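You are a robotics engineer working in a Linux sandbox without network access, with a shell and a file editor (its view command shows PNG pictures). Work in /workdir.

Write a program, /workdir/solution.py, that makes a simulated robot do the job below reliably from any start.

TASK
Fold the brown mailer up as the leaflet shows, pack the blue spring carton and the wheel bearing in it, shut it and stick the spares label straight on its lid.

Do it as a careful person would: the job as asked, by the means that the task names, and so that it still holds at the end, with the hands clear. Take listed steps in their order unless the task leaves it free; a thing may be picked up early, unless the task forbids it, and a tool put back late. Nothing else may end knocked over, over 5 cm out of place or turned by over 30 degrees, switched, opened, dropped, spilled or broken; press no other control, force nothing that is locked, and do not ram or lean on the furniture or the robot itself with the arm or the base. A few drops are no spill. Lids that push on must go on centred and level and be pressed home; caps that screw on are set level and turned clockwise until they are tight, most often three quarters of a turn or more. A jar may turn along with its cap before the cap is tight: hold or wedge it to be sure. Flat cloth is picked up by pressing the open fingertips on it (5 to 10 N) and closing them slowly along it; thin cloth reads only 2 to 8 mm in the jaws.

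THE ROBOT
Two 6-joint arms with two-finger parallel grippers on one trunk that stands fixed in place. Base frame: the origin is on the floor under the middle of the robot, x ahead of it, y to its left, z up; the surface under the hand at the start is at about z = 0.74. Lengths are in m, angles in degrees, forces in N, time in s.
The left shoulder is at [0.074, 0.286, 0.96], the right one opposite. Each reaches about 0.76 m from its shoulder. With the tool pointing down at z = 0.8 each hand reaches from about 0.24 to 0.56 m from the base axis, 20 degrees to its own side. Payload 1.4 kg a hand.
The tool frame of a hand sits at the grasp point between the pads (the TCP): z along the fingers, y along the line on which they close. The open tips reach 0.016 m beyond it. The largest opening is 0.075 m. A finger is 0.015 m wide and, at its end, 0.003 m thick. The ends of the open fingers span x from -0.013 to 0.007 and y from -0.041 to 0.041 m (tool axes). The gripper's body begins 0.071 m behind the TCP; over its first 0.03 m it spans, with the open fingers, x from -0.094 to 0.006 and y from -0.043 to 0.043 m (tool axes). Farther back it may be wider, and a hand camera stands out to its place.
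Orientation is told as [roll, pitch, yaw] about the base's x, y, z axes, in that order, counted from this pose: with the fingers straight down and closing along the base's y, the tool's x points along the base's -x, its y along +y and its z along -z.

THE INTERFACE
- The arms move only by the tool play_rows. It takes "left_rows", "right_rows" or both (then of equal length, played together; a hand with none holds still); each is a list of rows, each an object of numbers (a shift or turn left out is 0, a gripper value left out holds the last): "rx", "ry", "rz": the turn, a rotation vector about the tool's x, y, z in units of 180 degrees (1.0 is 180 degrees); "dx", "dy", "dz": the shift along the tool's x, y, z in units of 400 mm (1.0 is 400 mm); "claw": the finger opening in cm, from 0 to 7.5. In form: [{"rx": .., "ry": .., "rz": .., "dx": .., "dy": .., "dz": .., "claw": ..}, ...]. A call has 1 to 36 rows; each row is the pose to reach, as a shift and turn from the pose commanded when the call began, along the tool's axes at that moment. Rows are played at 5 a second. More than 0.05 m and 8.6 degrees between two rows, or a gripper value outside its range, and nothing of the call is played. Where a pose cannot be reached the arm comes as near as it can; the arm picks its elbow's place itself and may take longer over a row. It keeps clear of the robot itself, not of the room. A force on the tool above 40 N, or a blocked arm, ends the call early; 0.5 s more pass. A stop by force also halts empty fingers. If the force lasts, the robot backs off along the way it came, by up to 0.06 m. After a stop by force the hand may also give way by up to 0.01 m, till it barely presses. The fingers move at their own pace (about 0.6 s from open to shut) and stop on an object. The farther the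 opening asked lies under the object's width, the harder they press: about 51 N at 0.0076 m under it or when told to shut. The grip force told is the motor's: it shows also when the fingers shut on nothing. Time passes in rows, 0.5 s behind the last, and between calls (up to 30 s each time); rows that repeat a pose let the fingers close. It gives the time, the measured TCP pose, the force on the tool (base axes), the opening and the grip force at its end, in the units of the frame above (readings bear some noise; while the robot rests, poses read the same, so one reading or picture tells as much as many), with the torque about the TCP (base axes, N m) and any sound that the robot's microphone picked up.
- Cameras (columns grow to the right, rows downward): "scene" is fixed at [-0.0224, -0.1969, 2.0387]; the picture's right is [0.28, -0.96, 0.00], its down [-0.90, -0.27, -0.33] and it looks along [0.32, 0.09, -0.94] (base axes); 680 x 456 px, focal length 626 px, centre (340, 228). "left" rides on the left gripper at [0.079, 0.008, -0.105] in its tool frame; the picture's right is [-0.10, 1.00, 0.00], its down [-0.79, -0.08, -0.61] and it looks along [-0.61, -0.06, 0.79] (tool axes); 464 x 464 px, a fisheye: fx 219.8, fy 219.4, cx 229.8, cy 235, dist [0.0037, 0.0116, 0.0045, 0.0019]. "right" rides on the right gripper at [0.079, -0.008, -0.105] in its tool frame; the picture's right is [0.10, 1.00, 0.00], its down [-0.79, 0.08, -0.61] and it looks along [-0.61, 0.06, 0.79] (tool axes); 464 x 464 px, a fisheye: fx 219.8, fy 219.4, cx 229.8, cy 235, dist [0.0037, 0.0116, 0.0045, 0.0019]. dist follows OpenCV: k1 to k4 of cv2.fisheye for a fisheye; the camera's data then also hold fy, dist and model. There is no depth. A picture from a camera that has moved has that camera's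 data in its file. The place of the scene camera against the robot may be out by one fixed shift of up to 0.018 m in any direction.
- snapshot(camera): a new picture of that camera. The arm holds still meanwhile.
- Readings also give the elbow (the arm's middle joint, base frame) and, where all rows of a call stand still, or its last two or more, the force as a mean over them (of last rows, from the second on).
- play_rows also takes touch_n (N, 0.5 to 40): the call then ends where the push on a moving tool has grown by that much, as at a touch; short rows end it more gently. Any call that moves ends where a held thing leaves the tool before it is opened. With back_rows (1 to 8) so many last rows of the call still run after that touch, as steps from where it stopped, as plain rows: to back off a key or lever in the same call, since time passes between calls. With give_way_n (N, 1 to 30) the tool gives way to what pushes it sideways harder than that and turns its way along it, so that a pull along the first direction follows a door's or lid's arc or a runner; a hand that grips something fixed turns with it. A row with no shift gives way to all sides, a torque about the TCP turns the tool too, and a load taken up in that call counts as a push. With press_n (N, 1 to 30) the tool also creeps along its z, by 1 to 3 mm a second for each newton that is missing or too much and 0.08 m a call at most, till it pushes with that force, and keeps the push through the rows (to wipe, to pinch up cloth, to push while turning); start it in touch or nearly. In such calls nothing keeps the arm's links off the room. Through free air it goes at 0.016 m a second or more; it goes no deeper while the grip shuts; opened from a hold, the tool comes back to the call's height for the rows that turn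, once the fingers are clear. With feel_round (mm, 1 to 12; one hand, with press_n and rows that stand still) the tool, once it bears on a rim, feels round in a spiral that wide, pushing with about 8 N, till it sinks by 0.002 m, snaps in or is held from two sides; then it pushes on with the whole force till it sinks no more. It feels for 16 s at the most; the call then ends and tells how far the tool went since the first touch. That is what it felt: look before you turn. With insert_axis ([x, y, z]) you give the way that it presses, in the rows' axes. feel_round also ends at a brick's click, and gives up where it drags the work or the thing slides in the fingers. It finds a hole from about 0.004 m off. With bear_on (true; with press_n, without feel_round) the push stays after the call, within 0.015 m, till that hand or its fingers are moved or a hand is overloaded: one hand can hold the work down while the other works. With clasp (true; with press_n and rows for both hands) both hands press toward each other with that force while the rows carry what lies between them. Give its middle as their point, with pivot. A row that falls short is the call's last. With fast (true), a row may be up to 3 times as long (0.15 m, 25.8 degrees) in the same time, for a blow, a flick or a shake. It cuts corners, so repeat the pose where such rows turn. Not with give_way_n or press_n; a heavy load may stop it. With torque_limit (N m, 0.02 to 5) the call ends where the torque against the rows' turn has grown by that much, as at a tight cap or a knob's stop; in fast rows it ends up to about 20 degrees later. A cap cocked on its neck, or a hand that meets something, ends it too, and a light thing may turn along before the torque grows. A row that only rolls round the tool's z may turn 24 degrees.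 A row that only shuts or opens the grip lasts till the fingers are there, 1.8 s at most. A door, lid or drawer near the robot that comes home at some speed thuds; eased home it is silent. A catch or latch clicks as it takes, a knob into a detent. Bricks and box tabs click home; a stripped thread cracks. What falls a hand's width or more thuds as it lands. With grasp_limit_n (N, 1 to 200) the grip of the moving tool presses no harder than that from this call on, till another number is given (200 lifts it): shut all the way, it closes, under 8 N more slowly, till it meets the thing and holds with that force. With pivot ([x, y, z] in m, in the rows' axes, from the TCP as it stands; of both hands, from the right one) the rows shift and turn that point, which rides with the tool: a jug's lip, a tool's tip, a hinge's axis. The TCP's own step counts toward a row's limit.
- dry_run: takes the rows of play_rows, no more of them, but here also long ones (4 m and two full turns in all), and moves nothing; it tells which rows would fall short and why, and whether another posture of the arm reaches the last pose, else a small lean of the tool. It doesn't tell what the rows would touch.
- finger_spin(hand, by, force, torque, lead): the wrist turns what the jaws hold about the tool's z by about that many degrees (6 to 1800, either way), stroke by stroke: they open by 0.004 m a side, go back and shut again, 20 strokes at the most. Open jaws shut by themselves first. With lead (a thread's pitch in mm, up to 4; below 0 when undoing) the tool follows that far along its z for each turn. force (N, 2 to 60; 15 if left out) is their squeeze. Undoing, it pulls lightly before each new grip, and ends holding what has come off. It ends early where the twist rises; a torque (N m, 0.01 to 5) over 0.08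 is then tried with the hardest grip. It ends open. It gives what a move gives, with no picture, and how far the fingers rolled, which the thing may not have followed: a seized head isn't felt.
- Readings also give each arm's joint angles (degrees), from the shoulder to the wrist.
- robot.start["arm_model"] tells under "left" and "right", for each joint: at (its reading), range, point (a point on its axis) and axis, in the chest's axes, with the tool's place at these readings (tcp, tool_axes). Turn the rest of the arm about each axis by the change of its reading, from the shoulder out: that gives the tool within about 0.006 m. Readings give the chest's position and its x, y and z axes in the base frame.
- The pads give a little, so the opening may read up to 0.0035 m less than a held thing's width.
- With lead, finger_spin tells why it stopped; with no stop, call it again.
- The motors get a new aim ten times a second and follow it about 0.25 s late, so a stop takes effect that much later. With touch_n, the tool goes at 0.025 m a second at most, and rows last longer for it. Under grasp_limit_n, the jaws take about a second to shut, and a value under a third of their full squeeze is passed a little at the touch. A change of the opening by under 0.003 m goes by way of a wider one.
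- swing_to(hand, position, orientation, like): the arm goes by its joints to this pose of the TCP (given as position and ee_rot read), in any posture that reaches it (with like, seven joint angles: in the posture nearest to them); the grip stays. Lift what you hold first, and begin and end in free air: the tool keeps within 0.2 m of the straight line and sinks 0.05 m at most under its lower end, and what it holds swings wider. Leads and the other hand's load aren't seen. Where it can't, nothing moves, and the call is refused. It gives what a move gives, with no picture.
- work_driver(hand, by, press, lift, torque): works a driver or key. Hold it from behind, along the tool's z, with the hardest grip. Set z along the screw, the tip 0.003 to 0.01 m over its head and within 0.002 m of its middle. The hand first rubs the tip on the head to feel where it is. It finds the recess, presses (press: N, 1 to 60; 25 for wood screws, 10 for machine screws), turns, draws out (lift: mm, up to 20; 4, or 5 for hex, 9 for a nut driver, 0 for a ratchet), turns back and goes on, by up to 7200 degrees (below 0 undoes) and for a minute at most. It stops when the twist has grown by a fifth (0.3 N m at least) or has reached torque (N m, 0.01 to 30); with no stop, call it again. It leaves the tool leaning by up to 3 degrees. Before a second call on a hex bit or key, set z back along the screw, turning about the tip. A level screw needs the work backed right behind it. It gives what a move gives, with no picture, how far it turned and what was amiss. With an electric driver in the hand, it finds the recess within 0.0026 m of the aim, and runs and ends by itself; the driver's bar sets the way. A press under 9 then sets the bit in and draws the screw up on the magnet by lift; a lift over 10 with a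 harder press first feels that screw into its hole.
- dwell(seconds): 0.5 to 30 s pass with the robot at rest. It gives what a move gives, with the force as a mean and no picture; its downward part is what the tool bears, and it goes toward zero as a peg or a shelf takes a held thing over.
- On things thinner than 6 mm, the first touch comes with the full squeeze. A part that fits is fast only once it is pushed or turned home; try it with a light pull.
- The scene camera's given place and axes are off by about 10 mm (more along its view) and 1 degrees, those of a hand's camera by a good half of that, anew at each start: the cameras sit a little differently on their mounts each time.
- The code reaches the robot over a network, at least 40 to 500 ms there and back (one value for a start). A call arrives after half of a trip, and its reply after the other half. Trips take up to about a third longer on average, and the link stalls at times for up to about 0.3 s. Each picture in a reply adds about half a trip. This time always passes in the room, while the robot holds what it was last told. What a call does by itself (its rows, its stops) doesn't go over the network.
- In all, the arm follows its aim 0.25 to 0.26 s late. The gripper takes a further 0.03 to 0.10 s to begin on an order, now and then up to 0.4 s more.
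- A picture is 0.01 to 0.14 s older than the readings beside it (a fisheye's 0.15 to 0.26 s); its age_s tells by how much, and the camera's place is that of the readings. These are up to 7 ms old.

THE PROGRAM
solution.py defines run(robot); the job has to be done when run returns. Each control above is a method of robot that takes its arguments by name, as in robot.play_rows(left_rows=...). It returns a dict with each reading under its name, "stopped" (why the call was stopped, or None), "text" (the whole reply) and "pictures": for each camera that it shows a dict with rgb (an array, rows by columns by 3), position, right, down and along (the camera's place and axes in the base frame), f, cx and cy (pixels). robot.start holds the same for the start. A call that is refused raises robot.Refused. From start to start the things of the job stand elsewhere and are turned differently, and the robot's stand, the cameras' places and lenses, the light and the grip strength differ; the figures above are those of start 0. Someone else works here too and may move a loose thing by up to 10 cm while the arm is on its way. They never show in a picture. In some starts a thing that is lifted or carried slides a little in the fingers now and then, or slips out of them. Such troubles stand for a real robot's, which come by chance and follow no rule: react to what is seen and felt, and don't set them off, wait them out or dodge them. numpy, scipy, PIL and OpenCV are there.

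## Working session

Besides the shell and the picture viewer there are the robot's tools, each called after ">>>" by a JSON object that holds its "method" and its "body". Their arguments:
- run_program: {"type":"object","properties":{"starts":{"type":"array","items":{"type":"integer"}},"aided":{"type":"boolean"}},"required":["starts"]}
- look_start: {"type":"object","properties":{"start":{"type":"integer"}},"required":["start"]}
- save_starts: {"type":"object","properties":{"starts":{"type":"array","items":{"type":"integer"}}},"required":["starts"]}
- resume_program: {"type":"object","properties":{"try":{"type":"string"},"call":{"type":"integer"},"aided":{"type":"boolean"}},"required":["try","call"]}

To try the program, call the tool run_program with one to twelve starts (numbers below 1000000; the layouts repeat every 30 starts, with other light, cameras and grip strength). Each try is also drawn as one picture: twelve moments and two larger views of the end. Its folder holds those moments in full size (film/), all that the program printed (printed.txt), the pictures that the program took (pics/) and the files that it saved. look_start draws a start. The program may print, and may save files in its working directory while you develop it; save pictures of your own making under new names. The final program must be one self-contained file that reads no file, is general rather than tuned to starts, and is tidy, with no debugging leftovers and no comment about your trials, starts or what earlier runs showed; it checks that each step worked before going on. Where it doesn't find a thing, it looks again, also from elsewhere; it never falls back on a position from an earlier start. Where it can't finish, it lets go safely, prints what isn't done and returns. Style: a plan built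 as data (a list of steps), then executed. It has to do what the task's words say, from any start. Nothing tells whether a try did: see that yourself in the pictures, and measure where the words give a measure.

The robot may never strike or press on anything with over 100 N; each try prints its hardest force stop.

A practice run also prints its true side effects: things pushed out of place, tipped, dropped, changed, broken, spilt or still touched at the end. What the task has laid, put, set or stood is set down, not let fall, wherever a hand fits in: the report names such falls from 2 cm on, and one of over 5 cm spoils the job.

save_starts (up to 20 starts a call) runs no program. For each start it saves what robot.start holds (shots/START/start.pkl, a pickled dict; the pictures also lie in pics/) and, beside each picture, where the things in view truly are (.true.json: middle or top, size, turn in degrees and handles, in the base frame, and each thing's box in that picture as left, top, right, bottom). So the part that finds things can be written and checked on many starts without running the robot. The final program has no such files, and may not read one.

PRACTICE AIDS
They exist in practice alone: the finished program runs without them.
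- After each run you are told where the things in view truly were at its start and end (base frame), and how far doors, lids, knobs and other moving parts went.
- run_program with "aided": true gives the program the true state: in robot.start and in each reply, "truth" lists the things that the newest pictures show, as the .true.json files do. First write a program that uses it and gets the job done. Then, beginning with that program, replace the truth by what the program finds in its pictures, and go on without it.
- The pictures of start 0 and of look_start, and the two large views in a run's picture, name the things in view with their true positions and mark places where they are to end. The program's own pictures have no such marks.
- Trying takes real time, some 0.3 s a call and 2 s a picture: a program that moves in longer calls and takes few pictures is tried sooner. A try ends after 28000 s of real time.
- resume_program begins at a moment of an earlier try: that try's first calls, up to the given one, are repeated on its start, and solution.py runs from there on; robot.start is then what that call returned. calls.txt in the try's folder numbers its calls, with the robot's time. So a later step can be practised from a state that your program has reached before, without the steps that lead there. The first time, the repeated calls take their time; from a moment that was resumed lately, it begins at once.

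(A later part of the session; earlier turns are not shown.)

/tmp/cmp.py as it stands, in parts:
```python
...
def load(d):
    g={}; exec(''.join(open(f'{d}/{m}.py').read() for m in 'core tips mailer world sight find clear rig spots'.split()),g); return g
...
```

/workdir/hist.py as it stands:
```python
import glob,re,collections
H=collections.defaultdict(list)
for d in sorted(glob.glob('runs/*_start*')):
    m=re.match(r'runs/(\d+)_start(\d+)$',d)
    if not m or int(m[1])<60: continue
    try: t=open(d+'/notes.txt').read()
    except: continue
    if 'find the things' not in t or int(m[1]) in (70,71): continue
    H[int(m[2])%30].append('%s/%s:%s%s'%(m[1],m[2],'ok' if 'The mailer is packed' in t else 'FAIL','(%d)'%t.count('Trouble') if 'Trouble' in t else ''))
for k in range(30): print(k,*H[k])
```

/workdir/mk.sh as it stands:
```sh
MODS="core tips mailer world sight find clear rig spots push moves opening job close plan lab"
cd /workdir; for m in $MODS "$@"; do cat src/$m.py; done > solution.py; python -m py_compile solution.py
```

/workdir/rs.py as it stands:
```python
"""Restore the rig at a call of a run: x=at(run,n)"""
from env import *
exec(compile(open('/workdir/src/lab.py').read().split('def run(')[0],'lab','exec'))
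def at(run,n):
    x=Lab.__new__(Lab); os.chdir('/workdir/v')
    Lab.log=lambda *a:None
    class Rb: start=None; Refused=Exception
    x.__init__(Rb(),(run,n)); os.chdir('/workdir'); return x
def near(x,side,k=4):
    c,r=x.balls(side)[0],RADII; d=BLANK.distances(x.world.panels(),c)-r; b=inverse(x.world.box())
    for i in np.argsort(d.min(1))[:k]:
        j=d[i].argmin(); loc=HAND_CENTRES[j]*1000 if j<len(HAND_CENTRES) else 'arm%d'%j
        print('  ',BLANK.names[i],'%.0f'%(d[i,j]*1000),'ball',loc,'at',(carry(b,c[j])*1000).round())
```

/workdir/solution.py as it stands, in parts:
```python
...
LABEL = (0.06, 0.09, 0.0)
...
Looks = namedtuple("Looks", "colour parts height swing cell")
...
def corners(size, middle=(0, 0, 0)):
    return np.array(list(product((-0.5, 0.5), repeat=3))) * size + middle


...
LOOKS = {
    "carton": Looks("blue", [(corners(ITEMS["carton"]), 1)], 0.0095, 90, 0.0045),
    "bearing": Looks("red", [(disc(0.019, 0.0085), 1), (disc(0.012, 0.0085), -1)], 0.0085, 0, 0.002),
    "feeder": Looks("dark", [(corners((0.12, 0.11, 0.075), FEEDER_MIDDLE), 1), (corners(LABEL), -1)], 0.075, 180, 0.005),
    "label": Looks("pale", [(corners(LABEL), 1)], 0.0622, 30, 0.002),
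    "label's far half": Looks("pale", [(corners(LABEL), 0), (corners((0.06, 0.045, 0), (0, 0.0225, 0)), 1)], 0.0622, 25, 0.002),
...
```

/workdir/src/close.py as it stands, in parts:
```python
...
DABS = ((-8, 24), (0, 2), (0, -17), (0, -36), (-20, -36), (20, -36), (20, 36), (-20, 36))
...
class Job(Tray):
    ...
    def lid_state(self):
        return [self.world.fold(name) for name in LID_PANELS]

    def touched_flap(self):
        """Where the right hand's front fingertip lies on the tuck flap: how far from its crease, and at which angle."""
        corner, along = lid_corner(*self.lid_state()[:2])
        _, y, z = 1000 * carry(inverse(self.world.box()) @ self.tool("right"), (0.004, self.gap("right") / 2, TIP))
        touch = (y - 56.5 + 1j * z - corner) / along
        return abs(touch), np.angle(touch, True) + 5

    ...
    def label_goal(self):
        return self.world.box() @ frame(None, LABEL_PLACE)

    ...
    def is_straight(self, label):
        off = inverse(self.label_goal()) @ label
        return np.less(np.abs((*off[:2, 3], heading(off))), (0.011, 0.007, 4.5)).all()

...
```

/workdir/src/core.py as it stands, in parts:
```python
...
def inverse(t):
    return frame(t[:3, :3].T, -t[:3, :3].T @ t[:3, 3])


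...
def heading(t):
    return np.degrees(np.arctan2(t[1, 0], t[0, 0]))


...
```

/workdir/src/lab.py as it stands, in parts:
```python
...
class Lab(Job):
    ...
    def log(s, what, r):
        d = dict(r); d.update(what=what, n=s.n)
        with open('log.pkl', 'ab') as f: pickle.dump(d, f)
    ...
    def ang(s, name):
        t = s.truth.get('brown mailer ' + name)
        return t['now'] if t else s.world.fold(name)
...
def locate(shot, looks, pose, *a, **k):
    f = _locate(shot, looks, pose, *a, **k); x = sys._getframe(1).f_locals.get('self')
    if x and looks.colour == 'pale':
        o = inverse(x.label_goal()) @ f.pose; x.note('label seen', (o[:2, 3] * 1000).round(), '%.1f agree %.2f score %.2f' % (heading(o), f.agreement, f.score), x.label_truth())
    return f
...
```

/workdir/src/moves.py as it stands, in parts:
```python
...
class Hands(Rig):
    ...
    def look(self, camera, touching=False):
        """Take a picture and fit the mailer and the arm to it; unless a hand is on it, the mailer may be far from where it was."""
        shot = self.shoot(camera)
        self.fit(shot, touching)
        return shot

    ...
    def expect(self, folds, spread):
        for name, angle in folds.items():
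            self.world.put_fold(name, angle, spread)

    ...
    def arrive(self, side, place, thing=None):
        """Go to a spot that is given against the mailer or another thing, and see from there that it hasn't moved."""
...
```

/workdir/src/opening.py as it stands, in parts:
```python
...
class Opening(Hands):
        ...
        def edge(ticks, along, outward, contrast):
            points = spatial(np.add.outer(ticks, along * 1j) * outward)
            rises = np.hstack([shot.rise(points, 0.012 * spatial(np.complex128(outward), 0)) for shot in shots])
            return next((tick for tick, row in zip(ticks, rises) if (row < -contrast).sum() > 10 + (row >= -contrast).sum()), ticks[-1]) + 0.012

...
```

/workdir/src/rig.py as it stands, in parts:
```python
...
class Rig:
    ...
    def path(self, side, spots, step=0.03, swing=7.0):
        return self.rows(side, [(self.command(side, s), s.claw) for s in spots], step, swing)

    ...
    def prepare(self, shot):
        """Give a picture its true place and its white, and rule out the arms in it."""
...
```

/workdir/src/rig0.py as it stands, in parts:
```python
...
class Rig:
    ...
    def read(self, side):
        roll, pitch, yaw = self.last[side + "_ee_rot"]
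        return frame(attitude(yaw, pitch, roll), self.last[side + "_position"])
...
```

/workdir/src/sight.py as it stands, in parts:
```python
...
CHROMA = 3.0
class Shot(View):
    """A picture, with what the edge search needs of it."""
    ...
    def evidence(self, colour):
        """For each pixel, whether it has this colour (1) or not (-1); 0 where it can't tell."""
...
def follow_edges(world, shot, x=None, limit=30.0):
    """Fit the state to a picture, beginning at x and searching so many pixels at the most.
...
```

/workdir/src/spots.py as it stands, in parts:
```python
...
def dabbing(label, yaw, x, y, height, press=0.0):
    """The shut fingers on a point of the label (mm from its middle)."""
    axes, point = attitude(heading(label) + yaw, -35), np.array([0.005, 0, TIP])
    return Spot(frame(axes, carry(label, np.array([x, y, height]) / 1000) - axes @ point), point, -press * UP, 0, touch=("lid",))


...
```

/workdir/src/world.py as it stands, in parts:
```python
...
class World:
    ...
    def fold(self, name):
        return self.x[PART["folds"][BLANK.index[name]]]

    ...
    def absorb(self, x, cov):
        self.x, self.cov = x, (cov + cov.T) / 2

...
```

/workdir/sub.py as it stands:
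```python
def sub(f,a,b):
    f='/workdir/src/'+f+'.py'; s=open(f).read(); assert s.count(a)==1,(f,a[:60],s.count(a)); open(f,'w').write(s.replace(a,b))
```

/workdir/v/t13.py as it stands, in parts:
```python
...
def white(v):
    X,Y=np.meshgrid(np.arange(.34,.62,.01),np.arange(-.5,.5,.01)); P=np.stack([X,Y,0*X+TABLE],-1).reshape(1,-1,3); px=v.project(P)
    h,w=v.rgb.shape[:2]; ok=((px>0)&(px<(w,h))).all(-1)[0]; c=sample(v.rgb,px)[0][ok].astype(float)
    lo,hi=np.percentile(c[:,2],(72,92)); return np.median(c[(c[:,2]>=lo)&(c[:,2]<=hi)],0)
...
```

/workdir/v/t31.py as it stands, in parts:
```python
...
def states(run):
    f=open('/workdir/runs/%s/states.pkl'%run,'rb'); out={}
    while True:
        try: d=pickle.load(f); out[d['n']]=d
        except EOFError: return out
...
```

View /workdir/v/a.png

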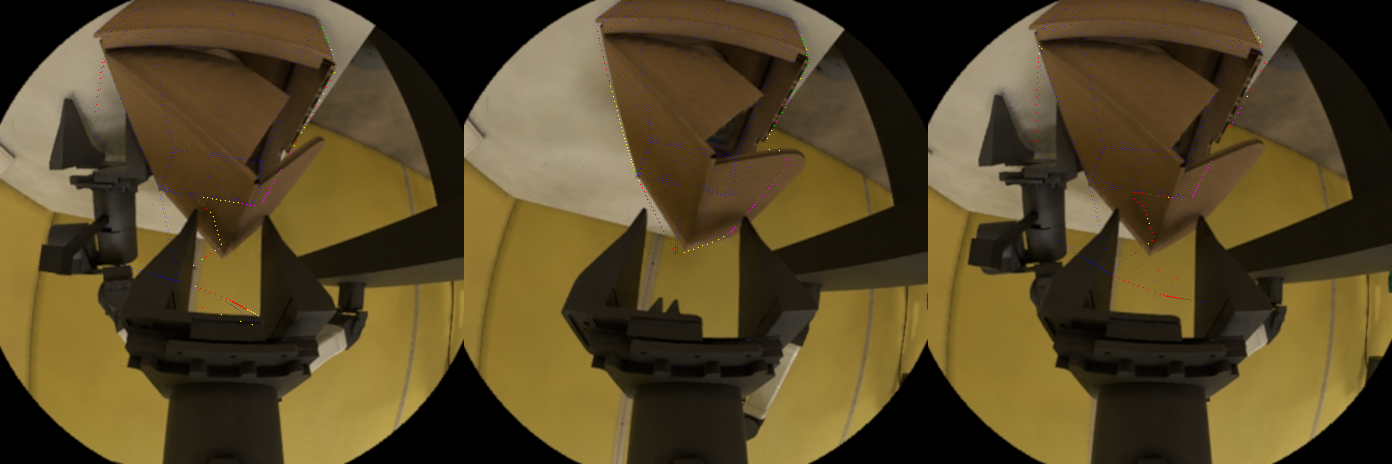

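```bash
cd /workdir && cat > v/t75.py <<'E'
import sys,re,glob,random; sys.path.insert(0,'/workdir')
from rs import *
old=Shot.balance
def new(self, white):
    red, green, blue = np.moveaxis((self.smooth + 4) / (white + 4), -1, 0).astype("f4")
    yellow = np.maximum(green - 2 * blue, 0)
    self.white, self.redness = white, np.log(red / green) - yellow
    self.paleness = self.blue + CHROMA * float(white.mean()) * (green - red + yellow)
    self.card = self.evidence("card")
def allstates(run):
    f=open('/workdir/runs/%s/states.pkl'%run,'rb')
for run in sys.argv[1:]:
  t=open('runs/%s/notes.txt'%run).read().splitlines()
  k0=[int(l.split()[0]) for l in t if '## t' in l and l.endswith(' shut the lid')][0]
  k1=[int(l.split()[0]) for l in t if '## t' in l and l.endswith('take the label')][0]
  L={r['n']:r for r in load(run) if r.get('pictures')}
  ns=[n for n in L if k0<n<k1 and 'right' in L[n]['pictures']][1:7]
  for n in ns:
    o=[]
    for bal in (old,new):
      Shot.balance=bal
      for off in (0,-6):
        x=at(run,n-1); x.note=lambda *a:None; x.truth={t['name']:t for t in L[n]['truth']}
        sh=Shot(L[n]['pictures']['right'],'right',x.world); x.world.arrive(sh); x.prepare(sh)
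        l0=x.world.fold('lid')
        x.expect({'lid':l0+off},4); x.expect({'tuck flap':x.touched_flap()[1]},5); p=x.lid_state()
        f=follow_edges(x.world,sh); x.world.absorb(f.x,f.cov)
        o.append('n%d s%.2f %+.0f %+.0f'%(f.count,f.share,x.world.fold('lid')-x.ang('lid'),x.world.fold('tuck flap')-x.ang('tuck flap')))
    print(run[4:],n,'true %.0f %.0f'%(x.ang('lid'),x.ang('tuck flap')),*o,sep=' | ',flush=True)
E
time python v/t75.py 069_start32 072_start300 072_start305 072_start313 072_start323
```

```text
start32 | 444 | true 23 84 | n65 s0.94 +0 -1 | n28 s0.47 -4 +7 | n81 s0.95 -0 -2 | n51 s0.80 -7 -0
start32 | 453 | true 34 87 | n30 s0.86 -0 -1 | n30 s0.48 -1 +8 | n44 s0.92 -0 -1 | n43 s0.93 -2 -0
start32 | 455 | true 49 89 | n37 s0.58 -0 +5 | n34 s0.54 -3 +16 | n55 s0.98 -0 -1 | n50 s0.98 -2 +1
start32 | 465 | true 26 50 | n67 s0.92 -1 -5 | n68 s0.93 -1 +0 | n75 s0.93 -1 -7 | n77 s0.96 -1 -2
start32 | 472 | true 42 75 | n66 s0.67 +0 +9 | n68 s0.63 -0 +16 | n79 s0.95 -0 -1 | n83 s0.95 -1 -1
start32 | 481 | true 46 80 | n32 s0.45 -1 +13 | n33 s0.46 -1 +19 | n46 s0.90 -1 -0 | n50 s0.98 -3 +1
start300 | 420 | true 21 86 | n86 s0.98 +1 -1 | n85 s0.98 +0 -0 | n84 s0.98 +0 -1 | n83 s0.94 -2 -1
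start300 | 429 | true 30 93 | n64 s0.97 +1 -1 | n64 s0.98 -0 -0 | n62 s0.97 +1 -1 | n64 s0.98 +0 -0
start300 | 431 | true 44 100 | n63 s0.97 +1 +2 | n63 s0.97 +1 +2 | n64 s0.98 -1 +3 | n60 s0.98 -1 +3
start300 | 434 | true 38 116 | n59 s0.97 +1 +3 | n65 s0.96 +1 -0 | n57 s0.88 +2 +3 | n64 s0.94 +1 -0
start300 | 437 | true 47 116 | n76 s0.97 +1 +3 | n75 s0.99 +0 -0 | n74 s0.96 +1 +3 | n72 s0.97 +0 -0
start300 | 440 | true 55 116 | n61 s0.98 +1 +3 | n52 s0.98 +1 -0 | n55 s0.96 +1 +0 | n53 s0.91 +1 -0
start305 | 365 | true 21 87 | n92 s0.98 +0 +1 | n90 s0.99 -0 +1 | n92 s0.98 +0 +1 | n90 s0.99 -0 +1
start305 | 374 | true 32 88 | n68 s0.96 -0 +1 | n68 s0.96 -1 +1 | n68 s0.96 -0 +1 | n68 s0.96 -1 +1
start305 | 376 | true 52 89 | n75 s0.99 -0 +0 | n76 s0.99 -1 +1 | n75 s0.99 -0 +0 | n76 s0.99 -1 +1
start305 | 379 | true 55 108 | n92 s0.98 +0 +40 | n87 s0.98 -0 +28 | n92 s0.98 +0 +40 | n87 s0.98 -0 +28
start305 | 382 | true 60 115 | n83 s0.98 +0 +13 | n86 s0.98 -0 +14 | n83 s0.98 +0 +13 | n86 s0.98 -0 +14
start305 | 385 | true 66 116 | n59 s0.98 +0 -6 | n66 s0.99 +0 +2 | n59 s0.98 +0 -6 | n66 s0.99 +0 +2
start313 | 395 | true 23 82 | n88 s0.99 +0 +0 | n87 s0.99 -0 +1 | n88 s0.99 +0 +0 | n87 s0.99 -0 +1
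start313 | 404 | true 34 87 | n62 s0.98 -0 +0 | n63 s0.98 -1 +1 | n62 s0.98 -0 +0 | n63 s0.98 -1 +1
start313 | 406 | true 48 91 | n62 s0.97 +0 -0 | n63 s0.97 -0 +0 | n64 s0.98 +0 -0 | n62 s0.97 -0 +0
start313 | 409 | true 50 106 | n34 s0.85 -2 +7 | n36 s0.86 -3 +8 | n38 s0.84 -2 +7 | n35 s0.81 -3 +8
start313 | 412 | true 56 108 | n80 s0.99 +0 +12 | n65 s0.98 -0 +10 | n78 s0.99 +0 +12 | n69 s0.99 -0 +9
start313 | 415 | true 65 108 | n64 s0.98 -0 +5 | n64 s0.98 -0 +6 | n64 s0.98 -0 +5 | n64 s0.98 -0 +6
start323 | 398 | true 21 82 | n94 s0.99 -1 -0 | n87 s0.99 -1 +0 | n94 s0.99 -1 -0 | n87 s0.99 -1 +0
start323 | 407 | true 33 86 | n61 s0.95 -0 +1 | n60 s0.95 -1 +1 | n61 s0.95 -0 +1 | n60 s0.95 -1 +1
start323 | 409 | true 49 90 | n69 s0.99 -0 +0 | n69 s0.99 -0 +1 | n69 s0.99 -0 +0 | n69 s0.99 -0 +1
start323 | 412 | true 50 114 | n60 s0.98 +0 +4 | n59 s0.98 -0 +5 | n56 s0.98 +0 +3 | n64 s0.98 -0 +5
start323 | 415 | true 55 114 | n78 s0.99 +0 +3 | n73 s0.99 -0 +6 | n77 s0.99 +0 +3 | n73 s0.99 -0 +6
start323 | 418 | true 59 116 | n69 s0.99 +0 +1 | n81 s0.99 +0 +7 | n69 s0.99 +0 +1 | n81 s0.99 +0 +7
real	0m23.224s
user	0m41.868s
sys	0m0.813s
```

```bash
cd /workdir && python - <<'E'
from sub import sub
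sub('sight','''        """Take this colour for the table's. Card is redder than that even in shadow, and paleness rises at its edge."""
        red, green, _ = np.moveaxis((self.smooth + 4) / (white + 4), -1, 0).astype("f4")
        self.white, self.redness = white, np.log(red / green)
        self.paleness = self.blue + CHROMA * float(white.mean()) * (green - red)
''','''        """Take this colour for the table's. Card is redder than that or than yellow, even in shadow, and paleness rises at its edge."""
        red, green, blue = np.moveaxis((self.smooth + 4) / (white + 4), -1, 0).astype("f4")
        yellow = np.maximum(green - 2 * blue, 0)
        self.white, self.redness = white, np.log(red / green) - yellow
        self.paleness = self.blue + CHROMA * float(white.mean()) * (green - red + yellow)
''')
sub('find','''    "label's far half": Looks("pale", [(corners(LABEL), 0), (corners((0.06, 0.045, 0), (0, 0.0225, 0)), 1)], 0.0622, 25, 0.002),''',
'''    "label's far end": Looks("pale", [(corners(LABEL), 0), (corners((0.06, 0.02, 0), (0, 0.035, 0)), 1)], 0.0622, 25, 0.002),''')
sub('close','''            found = locate(self.look("scene"), LOOKS["label's far half"], self.label_goal(), 0.025)
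            if attempt == 2 or found.agreement < 0.7 or self.is_straight(found.pose):
''','''            self.arrive(mate, lambda: dabbing(self.label_goal(), way.yaw, *DABS[0], 35))
            found = locate(self.look(mate), LOOKS["label's far end"], self.label_goal(), 0.025)
            if attempt == 2 or found.agreement < 0.6 or self.is_straight(found.pose, AIMED_WITHIN):
''')
sub('close','''    def is_straight(self, label):
        off = inverse(self.label_goal()) @ label
        return np.less(np.abs((*off[:2, 3], heading(off))), (0.011, 0.007, 4.5)).all()
''','''    def is_straight(self, label, limits):
        off = inverse(self.label_goal()) @ label
        return np.less(np.abs((*off[:2, 3], heading(off))), limits).all()
''')
sub('close','''self.is_straight(found.pose):
            self.finished.add("inspection")''','''self.is_straight(found.pose, GOOD_WITHIN):
            self.finished.add("inspection")''')
sub('close','''SHUT = {"back wall"''','''AIMED_WITHIN, GOOD_WITHIN = (0.011, 0.0065, 4.5), (0.015, 0.011, 6.0)
SHUT = {"back wall"''')
E
sh mk.sh && python hist.py | tail -35; cat src/spots.py | sed -n '/^class Tab/,$p'
```

```text
0 072/300:ok(1)
1 072/301:ok
2 064/32:FAIL(4) 069/2:ok(1) 069/32:ok(5)
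3 072/303:ok
4 064/34:ok(2) 069/244:ok(1)
5 072/305:ok
6 072/306:ok
7 064/37:ok
8 064/38:ok
9 064/9:FAIL(4) 069/219:FAIL(7) 069/9:FAIL(4) 072/309:FAIL(4)
10 072/310:ok
11 064/11:ok
12 064/42:ok
13 072/313:ok(1)
14 064/44:FAIL(4) 069/224:FAIL(4) 069/44:ok
15 072/315:ok
16 064/46:ok(3)
17 072/317:FAIL(4)
18 064/48:ok(2) 069/48:ok
19
20
21 069/21:ok(1)
22 069/262:FAIL(5)
23 072/323:ok
24 072/324:FAIL(6)
25
26 064/26:ok
27 064/27:ok(1)
28 069/28:ok
29 069/29:ok
class Tab(Site):
    """Spots at the free end of the label: u outward from that end and z over the label, in mm."""

    def __init__(self, label, stance):
        self.box, self.stance = None, stance
        across = np.array([0.0, -stance.flip, 0.0])
        self.frame = label @ frame(np.c_[np.cross(across, UP), across, UP], (0, -LABEL[1] / 2, 0))

    def taking(self, lean):
        """From the free air in front of the feeder, round the label's end, and off with it."""
        cos = cos_sin(lean)[0]
        way = ((25, 90, 30), (22, 22 * cos, 30), (2, 2, 30), (-2.5 - 15 * cos, 0, 30), (-8, 7, 0), (0, 14, 0), (15, 34, 0), (25, 90, 0))
        return [self.spot(u, z, lean, claw=claw, touch=("feeder",) if u < 5 else None) for u, z, claw in way]

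    def laying(self, lean):
        """Down till the label's far half lies on the lid, and away from its end."""
        way = ((-14, 90, 0), (-14, 68, 0), (-14, 17, 0), (-14, 19, 16), (1, 21, 16), (14, 26, 16), (42, 36, 16))
        return [self.spot(u, z, lean, claw=claw, touch=("lid",)) for u, z, claw in way]
```

>>> {"method": "run_program", "body": {"starts": [339,349,350,355,344,352,332,337,338,341,342,346], "aided": true}}

```text
start 339: the program ran to its end; ended at 1053 s after 493 calls; force stops 0; side effects: none; picture: runs/073_start339/film.png
truly, at the start (base frame, m): brown mailer middle [0.329, -0.11, 0.741], turned -37.0 degrees; blue spring carton middle [0.454, 0.275, 0.749], turned -46.0 degrees; brown mailer inside top [0.332, -0.107, 0.743], turned -37.0 degrees; wheel bearing middle [0.304, 0.254, 0.748], turned -67.0 degrees; spares label middle [0.293, -0.425, 0.815], turned -98.0 degrees; brown mailer left lid wing middle [0.35, 0.089, 0.741], turned to 0.0 degrees (shut 90.0, open 0.0); brown mailer left back ear middle [0.289, 0.027, 0.741], turned to 0.0 degrees (shut 90.0, open 0.0); brown mailer lid middle [0.432, 0.026, 0.741], turned to -0.0 degrees (shut 90.0, open 0.0); brown mailer front wall middle [0.277, -0.178, 0.741], turned to 0.0 degrees (shut 90.0, open 0.0); brown mailer back wall middle [0.381, -0.041, 0.741], turned to -0.0 degrees (shut 90.0, open 0.0); brown mailer left outer wall middle [0.231, -0.036, 0.741], turned to -0.0 degrees (shut 90.0, open 0.0); brown mailer left wall top middle [0.205, -0.016, 0.741], turned to -0.0 degrees (shut 90.0, open 0.0); brown mailer tuck flap middle [0.481, 0.091, 0.741], turned to -0.0 degrees (shut 90.0, open 0.0); brown mailer left inner wall middle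 [0.179, 0.004, 0.741], turned to 0.0 degrees (shut 90.0, open 0.0); brown mailer right front ear middle [0.37, -0.247, 0.741], turned to -0.0 degrees (shut 90.0, open 0.0); brown mailer left front ear middle [0.186, -0.108, 0.741], turned to -0.0 degrees (shut 90.0, open 0.0)
truly, at the end (base frame, m): brown mailer middle [0.445, 0.013, 0.741], turned -65.0 degrees; spares label middle [0.443, -0.003, 0.8], turned -64.0 degrees; label feeder middle [0.339, -0.394, 0.777], turned -116.0 degrees; brown mailer left wall top middle [0.407, 0.095, 0.801], turned to 82.1 degrees (shut 90.0, open 0.0)
truly, parts that move: brown mailer left lid wing turns from 90 (shut) to 0 (open) degrees: 0 at the start, 0 to 163.4 on the way, 97.9 at the end; brown mailer left back ear turns from 90 (shut) to 0 (open) degrees: 0 at the start, -5.5 to 172 on the way, 89.5 at the end; brown mailer lid turns from 90 (shut) to 0 (open) degrees: -0 at the start, -1.3 to 91.1 on the way, 91.1 at the end; brown mailer front wall turns from 90 (shut) to 0 (open) degrees: 0 at the start, 0 to 145.4 on the way, 86.1 at the end; brown mailer back wall turns from 90 (shut) to 0 (open) degrees: -0 at the start, -0.1 to 138.4 on the way, 91.3 at the end; brown mailer left outer wall turns from 90 (shut) to 0 (open) degrees: -0 at the start, -0 to 90.7 on the way, 89.6 at the end; brown mailer left wall top turns from 90 (shut) to 0 (open) degrees: -0 at the start, -0 to 98.1 on the way, 82.1 at the end; brown mailer tuck flap turns from 90 (shut) to 0 (open) degrees: -0 at the start, -0.1 to 116.3 on the way, 88.4 at the end

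start 349: the program ran to its end; ended at 1286 s after 535 calls; force stops 0; side effects: none; picture: runs/073_start349/film.png
truly, at the start (base frame, m): brown mailer middle [0.534, -0.096, 0.741], turned 43.0 degrees; blue spring carton middle [0.558, 0.287, 0.749], turned 6.0 degrees; brown mailer inside top [0.531, -0.093, 0.743], turned 43.0 degrees; wheel bearing middle [0.449, 0.18, 0.748], turned 139.0 degrees; spares label middle [0.551, -0.451, 0.815], turned -101.0 degrees; brown mailer left inner wall middle [0.396, -0.224, 0.741], turned to 0.0 degrees (shut 90.0, open 0.0); brown mailer left back ear middle [0.392, -0.112, 0.741], turned to 0.0 degrees (shut 90.0, open 0.0); brown mailer left wall top middle [0.419, -0.202, 0.741], turned to 0.0 degrees (shut 90.0, open 0.0); brown mailer left lid wing middle [0.341, -0.041, 0.741], turned to 0.0 degrees (shut 90.0, open 0.0); brown mailer left outer wall middle [0.444, -0.18, 0.741], turned to -0.0 degrees (shut 90.0, open 0.0); brown mailer left front ear middle [0.507, -0.236, 0.741], turned to -0.0 degrees (shut 90.0, open 0.0); brown mailer back wall middle [0.475, -0.033, 0.741], turned to -0.0 degrees (shut 90.0, open 0.0); brown mailer lid middle [0.418, 0.029, 0.741], turned to -0.0 degrees (shut 90.0, open 0.0); brown mailer tuck flap middle [0.363, 0.088, 0.741], turned to -0.0 degrees (shut 90.0, open 0.0); brown mailer front wall middle [0.592, -0.159, 0.741], turned to 0.0 degrees (shut 90.0, open 0.0); brown mailer right lid wing middle [0.494, 0.1, 0.741], turned to 0.0 degrees (shut 90.0, open 0.0)
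truly, at the end (base frame, m): brown mailer middle [0.445, 0.036, 0.741], turned -78.0 degrees; spares label middle [0.451, 0.02, 0.8], turned -79.0 degrees; label feeder middle [0.588, -0.459, 0.777], turned -101.0 degrees; brown mailer left wall top middle [0.427, 0.124, 0.801], turned to 81.0 degrees (shut 90.0, open 0.0); brown mailer left outer wall middle [0.427, 0.127, 0.771], turned to 89.6 degrees (shut 90.0, open 0.0); brown mailer left inner wall middle [0.428, 0.12, 0.773], turned to 98.2 degrees (shut 90.0, open 0.0); brown mailer left back ear middle [0.457, 0.13, 0.769], turned to 89.5 degrees (shut 90.0, open 0.0); brown mailer left lid wing middle [0.43, 0.113, 0.777], turned to 99.3 degrees (shut 90.0, open 0.0)
truly, parts that move: brown mailer left inner wall turns from 90 (shut) to 0 (open) degrees: 0 at the start, 0 to 110.5 on the way, 98.2 at the end; brown mailer left back ear turns from 90 (shut) to 0 (open) degrees: 0 at the start, -5 to 171.9 on the way, 89.5 at the end; brown mailer left wall top turns from 90 (shut) to 0 (open) degrees: 0 at the start, 0 to 98.7 on the way, 81 at the end; brown mailer left lid wing turns from 90 (shut) to 0 (open) degrees: 0 at the start, 0 to 165.8 on the way, 99.3 at the end; brown mailer left outer wall turns from 90 (shut) to 0 (open) degrees: -0 at the start, -0 to 90.6 on the way, 89.6 at the end; brown mailer left front ear turns from 90 (shut) to 0 (open) degrees: -0 at the start, -22 to 167.3 on the way, 89.7 at the end; brown mailer back wall turns from 90 (shut) to 0 (open) degrees: -0 at the start, -0.2 to 138 on the way, 91.3 at the end; brown mailer lid turns from 90 (shut) to 0 (open) degrees: -0 at the start, -2.3 to 91.1 on the way, 91.1 at the end

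start 350: the program ran to its end; ended at 1201 s after 480 calls; force stops 0; side effects: none; picture: runs/073_start350/film.png
truly, at the start (base frame, m): brown mailer middle [0.418, 0.165, 0.741], turned -157.0 degrees; blue spring carton middle [0.464, 0.473, 0.749], turned 132.0 degrees; brown mailer inside top [0.42, 0.161, 0.743], turned -157.0 degrees; wheel bearing middle [0.494, 0.353, 0.748], turned 177.0 degrees; spares label middle [0.48, -0.234, 0.815], turned -106.0 degrees; brown mailer right back ear middle [0.346, 0.041, 0.741], turned to 0.0 degrees (shut 90.0, open 0.0); brown mailer right inner wall middle [0.245, 0.09, 0.741], turned to -0.0 degrees (shut 90.0, open 0.0); brown mailer right wall top middle [0.275, 0.103, 0.741], turned to -0.0 degrees (shut 90.0, open 0.0); brown mailer right outer wall middle [0.305, 0.116, 0.741], turned to -0.0 degrees (shut 90.0, open 0.0); brown mailer right lid wing middle [0.391, -0.034, 0.741], turned to 0.0 degrees (shut 90.0, open 0.0); brown mailer front wall middle [0.384, 0.243, 0.741], turned to 0.0 degrees (shut 90.0, open 0.0); brown mailer right front ear middle [0.279, 0.197, 0.741], turned to -0.0 degrees (shut 90.0, open 0.0); brown mailer left front ear middle [0.49, 0.288, 0.741], turned to -0.0 degrees (shut 90.0, open 0.0); brown mailer back wall middle [0.452, 0.085, 0.741], turned to -0.0 degrees (shut 90.0, open 0.0); brown mailer lid middle [0.486, 0.008, 0.741], turned to -0.0 degrees (shut 90.0, open 0.0); brown mailer left outer wall middle [0.531, 0.213, 0.741], turned to -0.0 degrees (shut 90.0, open 0.0)
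truly, at the end (base frame, m): brown mailer middle [0.417, 0.017, 0.741], turned -80.0 degrees; spares label middle [0.423, 0.001, 0.8], turned -79.0 degrees; label feeder middle [0.516, -0.245, 0.777], turned -106.0 degrees; brown mailer left wall top middle [0.401, 0.106, 0.801], turned to 81.1 degrees (shut 90.0, open 0.0); brown mailer left outer wall middle [0.4, 0.109, 0.771], turned to 89.6 degrees (shut 90.0, open 0.0); brown mailer left inner wall middle [0.402, 0.102, 0.773], turned to 98.1 degrees (shut 90.0, open 0.0); brown mailer left lid wing middle [0.403, 0.097, 0.777], turned to 91.7 degrees (shut 90.0, open 0.0)
truly, parts that move: brown mailer right back ear turns from 90 (shut) to 0 (open) degrees: 0 at the start, -1.2 to 172 on the way, 89.5 at the end; brown mailer right inner wall turns from 90 (shut) to 0 (open) degrees: -0 at the start, -0 to 110.9 on the way, 96 at the end; brown mailer right wall top turns from 90 (shut) to 0 (open) degrees: -0 at the start, -0 to 98.3 on the way, 83.3 at the end; brown mailer right outer wall turns from 90 (shut) to 0 (open) degrees: -0 at the start, -0 to 90.6 on the way, 89.6 at the end; brown mailer right lid wing turns from 90 (shut) to 0 (open) degrees: 0 at the start, 0 to 169.5 on the way, 101.6 at the end; brown mailer front wall turns from 90 (shut) to 0 (open) degrees: 0 at the start, -0.1 to 144.6 on the way, 85.1 at the end; brown mailer right front ear turns from 90 (shut) to 0 (open) degrees: -0 at the start, -18.7 to 165.7 on the way, 89.5 at the end; brown mailer left front ear turns from 90 (shut) to 0 (open) degrees: -0 at the start, -18.7 to 172 on the way, 89.5 at the end

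start 355: the program ran to its end; ended at 764 s after 313 calls; force stops 0; side effects: none; picture: runs/073_start355/film.png
truly, at the start (base frame, m): brown mailer middle [0.365, -0.014, 0.741], turned -122.0 degrees; blue spring carton middle [0.256, 0.274, 0.749], turned 36.0 degrees; brown mailer inside top [0.368, -0.017, 0.743], turned -122.0 degrees; wheel bearing middle [0.512, 0.179, 0.748], turned -166.0 degrees; spares label middle [0.463, -0.329, 0.815], turned -58.0 degrees; brown mailer right back ear middle [0.374, -0.157, 0.741], turned to 0.0 degrees (shut 90.0, open 0.0); brown mailer right wall top middle [0.281, -0.146, 0.741], turned to 0.0 degrees (shut 90.0, open 0.0); brown mailer right outer wall middle [0.299, -0.118, 0.741], turned to -0.0 degrees (shut 90.0, open 0.0); brown mailer right inner wall middle [0.264, -0.173, 0.741], turned to 0.0 degrees (shut 90.0, open 0.0); brown mailer right lid wing middle [0.454, -0.194, 0.741], turned to 0.0 degrees (shut 90.0, open 0.0); brown mailer left front ear middle [0.355, 0.128, 0.741], turned to -0.0 degrees (shut 90.0, open 0.0); brown mailer front wall middle [0.292, 0.032, 0.741], turned to 0.0 degrees (shut 90.0, open 0.0); brown mailer back wall middle [0.437, -0.061, 0.741], turned to -0.0 degrees (shut 90.0, open 0.0); label feeder middle [0.495, -0.309, 0.777], turned -58.0 degrees; brown mailer left outer wall middle [0.431, 0.089, 0.741], turned to -0.0 degrees (shut 90.0, open 0.0); brown mailer right front ear middle [0.232, -0.066, 0.741], turned to -0.0 degrees (shut 90.0, open 0.0)
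truly, at the end (base frame, m): brown mailer middle [0.433, 0.162, 0.741], turned -87.0 degrees; blue spring carton middle [0.387, 0.54, 0.749], turned 19.0 degrees; brown mailer inside top [0.437, 0.162, 0.743], turned -87.0 degrees; wheel bearing middle [0.524, 0.553, 0.748], turned -122.0 degrees; spares label middle [0.463, -0.329, 0.815], turned -58.0 degrees; brown mailer left inner wall middle [0.424, 0.35, 0.742], turned to 0.0 degrees (shut 90.0, open 0.0); brown mailer left wall top middle [0.425, 0.317, 0.742], turned to -0.0 degrees (shut 90.0, open 0.0); brown mailer left front ear middle [0.366, 0.273, 0.769], turned to -6.3 degrees (shut 90.0, open 0.0); brown mailer left lid wing middle [0.502, 0.269, 0.855], turned to 0.2 degrees (shut 90.0, open 0.0); brown mailer left outer wall middle [0.427, 0.285, 0.742], turned to 0.4 degrees (shut 90.0, open 0.0); label feeder middle [0.495, -0.309, 0.777], turned -58.0 degrees; brown mailer left back ear middle [0.489, 0.279, 0.769], turned to -1.0 degrees (shut 90.0, open 0.0); brown mailer tuck flap middle [0.505, 0.165, 0.932], turned to 30.7 degrees (shut 90.0, open 0.0); brown mailer lid middle [0.507, 0.165, 0.854], turned to 1.4 degrees (shut 90.0, open 0.0); brown mailer front wall middle [0.374, 0.159, 0.771], turned to 86.0 degrees (shut 90.0, open 0.0); brown mailer back wall middle [0.494, 0.165, 0.771], turned to 80.4 degrees (shut 90.0, open 0.0)
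truly, parts that move: brown mailer right back ear turns from 90 (shut) to 0 (open) degrees: 0 at the start, -1.3 to 0.3 on the way, -1 at the end; brown mailer right wall top turns from 90 (shut) to 0 (open) degrees: 0 at the start, -0.1 to 0 on the way, -0 at the end; brown mailer right outer wall turns from 90 (shut) to 0 (open) degrees: -0 at the start, -0 to 1.2 on the way, 0.3 at the end; brown mailer right inner wall turns from 90 (shut) to 0 (open) degrees: 0 at the start, 0 to 0 on the way, -0 at the end; brown mailer right lid wing turns from 90 (shut) to 0 (open) degrees: 0 at the start, 0 to 0.4 on the way, 0.2 at the end; brown mailer left front ear turns from 90 (shut) to 0 (open) degrees: -0 at the start, -18.6 to 0.2 on the way, -6.3 at the end; brown mailer front wall turns from 90 (shut) to 0 (open) degrees: 0 at the start, 0 to 144.6 on the way, 86 at the end; brown mailer back wall turns from 90 (shut) to 0 (open) degrees: -0 at the start, -0.1 to 137.5 on the way, 80.4 at the end

start 344: the program ran to its end; ended at 1065 s after 512 calls; force stops 0; side effects: none; picture: runs/073_start344/film.png
truly, at the start (base frame, m): brown mailer middle [0.488, 0.017, 0.741], turned 119.0 degrees; blue spring carton middle [0.307, 0.464, 0.749], turned -5.0 degrees; brown mailer inside top [0.484, 0.015, 0.743], turned 119.0 degrees; wheel bearing middle [0.454, 0.263, 0.748], turned -157.0 degrees; spares label middle [0.346, -0.347, 0.815], turned -118.0 degrees; brown mailer right inner wall middle [0.397, 0.181, 0.741], turned to 0.0 degrees (shut 90.0, open 0.0); brown mailer right wall top middle [0.413, 0.153, 0.741], turned to 0.0 degrees (shut 90.0, open 0.0); brown mailer right outer wall middle [0.429, 0.124, 0.741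], turned to -0.0 degrees (shut 90.0, open 0.0); brown mailer right back ear middle [0.358, 0.076, 0.741], turned to 0.0 degrees (shut 90.0, open 0.0); brown mailer tuck flap middle [0.268, -0.105, 0.741], turned to -0.0 degrees (shut 90.0, open 0.0); brown mailer lid middle [0.339, -0.066, 0.741], turned to -0.0 degrees (shut 90.0, open 0.0); brown mailer right lid wing middle [0.288, 0.025, 0.741], turned to 0.0 degrees (shut 90.0, open 0.0); brown mailer right front ear middle [0.507, 0.158, 0.741], turned to -0.0 degrees (shut 90.0, open 0.0); brown mailer back wall middle [0.412, -0.025, 0.741], turned to -0.0 degrees (shut 90.0, open 0.0); brown mailer left lid wing middle [0.388, -0.157, 0.741], turned to 0.0 degrees (shut 90.0, open 0.0); brown mailer left back ear middle [0.469, -0.125, 0.741], turned to 0.0 degrees (shut 90.0, open 0.0)
truly, at the end (base frame, m): brown mailer middle [0.45, 0.013, 0.741], turned -84.0 degrees; brown mailer inside top [0.454, 0.014, 0.743], turned -84.0 degrees; spares label middle [0.45, -0.002, 0.8], turned -85.0 degrees; label feeder middle [0.38, -0.365, 0.777], turned -118.0 degrees; brown mailer left wall top middle [0.441, 0.103, 0.801], turned to 81.3 degrees (shut 90.0, open 0.0); brown mailer left outer wall middle [0.441, 0.106, 0.771], turned to 89.6 degrees (shut 90.0, open 0.0); brown mailer left front ear middle [0.407, 0.1, 0.771], turned to 89.5 degrees (shut 90.0, open 0.0); brown mailer left inner wall middle [0.441, 0.099, 0.773], turned to 97.9 degrees (shut 90.0, open 0.0); brown mailer left lid wing middle [0.442, 0.095, 0.777], turned to 89.7 degrees (shut 90.0, open 0.0)
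truly, parts that move: brown mailer right inner wall turns from 90 (shut) to 0 (open) degrees: 0 at the start, 0 to 110.7 on the way, 98.6 at the end; brown mailer right wall top turns from 90 (shut) to 0 (open) degrees: 0 at the start, 0 to 98.7 on the way, 80.6 at the end; brown mailer right outer wall turns from 90 (shut) to 0 (open) degrees: -0 at the start, -0 to 90.4 on the way, 89.6 at the end; brown mailer right back ear turns from 90 (shut) to 0 (open) degrees: 0 at the start, -1.3 to 171.9 on the way, 89.5 at the end; brown mailer tuck flap turns from 90 (shut) to 0 (open) degrees: -0 at the start, -0 to 116.1 on the way, 88.4 at the end; brown mailer lid turns from 90 (shut) to 0 (open) degrees: -0 at the start, -4.4 to 91.1 on the way, 91.1 at the end; brown mailer right lid wing turns from 90 (shut) to 0 (open) degrees: 0 at the start, 0 to 166.4 on the way, 99.6 at the end; brown mailer right front ear turns from 90 (shut) to 0 (open) degrees: -0 at the start, -21.6 to 162.2 on the way, 89.5 at the end

start 352: the program ran to its end; ended at 1194 s after 493 calls; force stops 0; side effects: none; picture: runs/073_start352/film.png
truly, at the start (base frame, m): brown mailer middle [0.389, 0.18, 0.741], turned 154.0 degrees; blue spring carton middle [0.366, 0.368, 0.749], turned -16.0 degrees; brown mailer inside top [0.387, 0.176, 0.743], turned 154.0 degrees; wheel bearing middle [0.471, 0.382, 0.748], turned 90.0 degrees; spares label middle [0.5, -0.156, 0.815], turned -80.0 degrees; brown mailer tuck flap middle [0.279, -0.045, 0.741], turned to -0.0 degrees (shut 90.0, open 0.0); brown mailer lid middle [0.314, 0.027, 0.741], turned to -0.0 degrees (shut 90.0, open 0.0); brown mailer right front ear middle [0.323, 0.307, 0.741], turned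 to -0.0 degrees (shut 90.0, open 0.0); brown mailer right lid wing middle [0.221, 0.072, 0.741], turned to 0.0 degrees (shut 90.0, open 0.0); brown mailer right wall top middle [0.249, 0.249, 0.741], turned to 0.0 degrees (shut 90.0, open 0.0); brown mailer right outer wall middle [0.279, 0.234, 0.741], turned to -0.0 degrees (shut 90.0, open 0.0); brown mailer left lid wing middle [0.407, -0.019, 0.741], turned to 0.0 degrees (shut 90.0, open 0.0); brown mailer right inner wall middle [0.22, 0.263, 0.741], turned to 0.0 degrees (shut 90.0, open 0.0); brown mailer back wall middle [0.351, 0.103, 0.741], turned to -0.0 degrees (shut 90.0, open 0.0); brown mailer front wall middle [0.427, 0.257, 0.741], turned to 0.0 degrees (shut 90.0, open 0.0); brown mailer right back ear middle [0.249, 0.155, 0.741], turned to 0.0 degrees (shut 90.0, open 0.0)
truly, at the end (base frame, m): brown mailer middle [0.432, 0.035, 0.741], turned -84.0 degrees; spares label middle [0.431, 0.013, 0.8], turned -84.0 degrees; brown mailer left wall top middle [0.422, 0.125, 0.801], turned to 80.8 degrees (shut 90.0, open 0.0); brown mailer left outer wall middle [0.421, 0.128, 0.771], turned to 89.6 degrees (shut 90.0, open 0.0); brown mailer left inner wall middle [0.422, 0.121, 0.773], turned to 98.5 degrees (shut 90.0, open 0.0); brown mailer left back ear middle [0.452, 0.128, 0.769], turned to 89.5 degrees (shut 90.0, open 0.0); brown mailer left lid wing middle [0.423, 0.112, 0.777], turned to 103.2 degrees (shut 90.0, open 0.0); label feeder middle [0.538, -0.15, 0.777], turned -80.0 degrees
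truly, parts that move: brown mailer tuck flap turns from 90 (shut) to 0 (open) degrees: -0 at the start, -0 to 115.7 on the way, 88.3 at the end; brown mailer lid turns from 90 (shut) to 0 (open) degrees: -0 at the start, -1.3 to 91.1 on the way, 91.1 at the end; brown mailer right front ear turns from 90 (shut) to 0 (open) degrees: -0 at the start, -20.6 to 161.3 on the way, 89.5 at the end; brown mailer right lid wing turns from 90 (shut) to 0 (open) degrees: 0 at the start, 0 to 166.1 on the way, 99.5 at the end; brown mailer right wall top turns from 90 (shut) to 0 (open) degrees: 0 at the start, 0 to 98.5 on the way, 81.9 at the end; brown mailer right outer wall turns from 90 (shut) to 0 (open) degrees: -0 at the start, -0 to 90.5 on the way, 89.6 at the end; brown mailer left lid wing turns from 90 (shut) to 0 (open) degrees: 0 at the start, -0.2 to 172 on the way, 103.2 at the end; brown mailer right inner wall turns from 90 (shut) to 0 (open) degrees: 0 at the start, 0 to 110.9 on the way, 97.4 at the end

start 332: the program ran to its end; ended at 1181 s after 506 calls; force stops 0; side effects: none; picture: runs/073_start332/film.png
truly, at the start (base frame, m): brown mailer middle [0.482, -0.135, 0.741], turned -109.0 degrees; blue spring carton middle [0.406, 0.163, 0.749], turned -151.0 degrees; brown mailer inside top [0.486, -0.136, 0.743], turned -109.0 degrees; wheel bearing middle [0.571, 0.121, 0.748], turned -164.0 degrees; spares label middle [0.584, -0.396, 0.815], turned -110.0 degrees; brown mailer right front ear middle [0.365, -0.216, 0.741], turned to -0.0 degrees (shut 90.0, open 0.0); brown mailer right outer wall middle [0.442, -0.251, 0.741], turned to -0.0 degrees (shut 90.0, open 0.0); brown mailer right wall top middle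 [0.432, -0.282, 0.741], turned to 0.0 degrees (shut 90.0, open 0.0); brown mailer right inner wall middle [0.421, -0.313, 0.741], turned to 0.0 degrees (shut 90.0, open 0.0); brown mailer front wall middle [0.401, -0.107, 0.741], turned to 0.0 degrees (shut 90.0, open 0.0); brown mailer right back ear middle [0.525, -0.271, 0.741], turned to 0.0 degrees (shut 90.0, open 0.0); brown mailer back wall middle [0.564, -0.163, 0.741], turned to -0.0 degrees (shut 90.0, open 0.0); brown mailer left front ear middle [0.44, 0.001, 0.741], turned to -0.0 degrees (shut 90.0, open 0.0); brown mailer right lid wing middle [0.611, -0.288, 0.741], turned to 0.0 degrees (shut 90.0, open 0.0); brown mailer left outer wall middle [0.522, -0.018, 0.741], turned to -0.0 degrees (shut 90.0, open 0.0); brown mailer lid middle [0.644, -0.19, 0.741], turned to -0.0 degrees (shut 90.0, open 0.0)
truly, at the end (base frame, m): brown mailer middle [0.434, 0.032, 0.741], turned -80.0 degrees; spares label middle [0.436, 0.013, 0.8], turned -80.0 degrees; label feeder middle [0.619, -0.409, 0.777], turned -110.0 degrees; brown mailer left wall top middle [0.419, 0.121, 0.801], turned to 82.1 degrees (shut 90.0, open 0.0); brown mailer left outer wall middle [0.418, 0.125, 0.771], turned to 89.6 degrees (shut 90.0, open 0.0); brown mailer left inner wall middle [0.419, 0.118, 0.772], turned to 97.2 degrees (shut 90.0, open 0.0); brown mailer left lid wing middle [0.421, 0.11, 0.777], turned to 99.2 degrees (shut 90.0, open 0.0)
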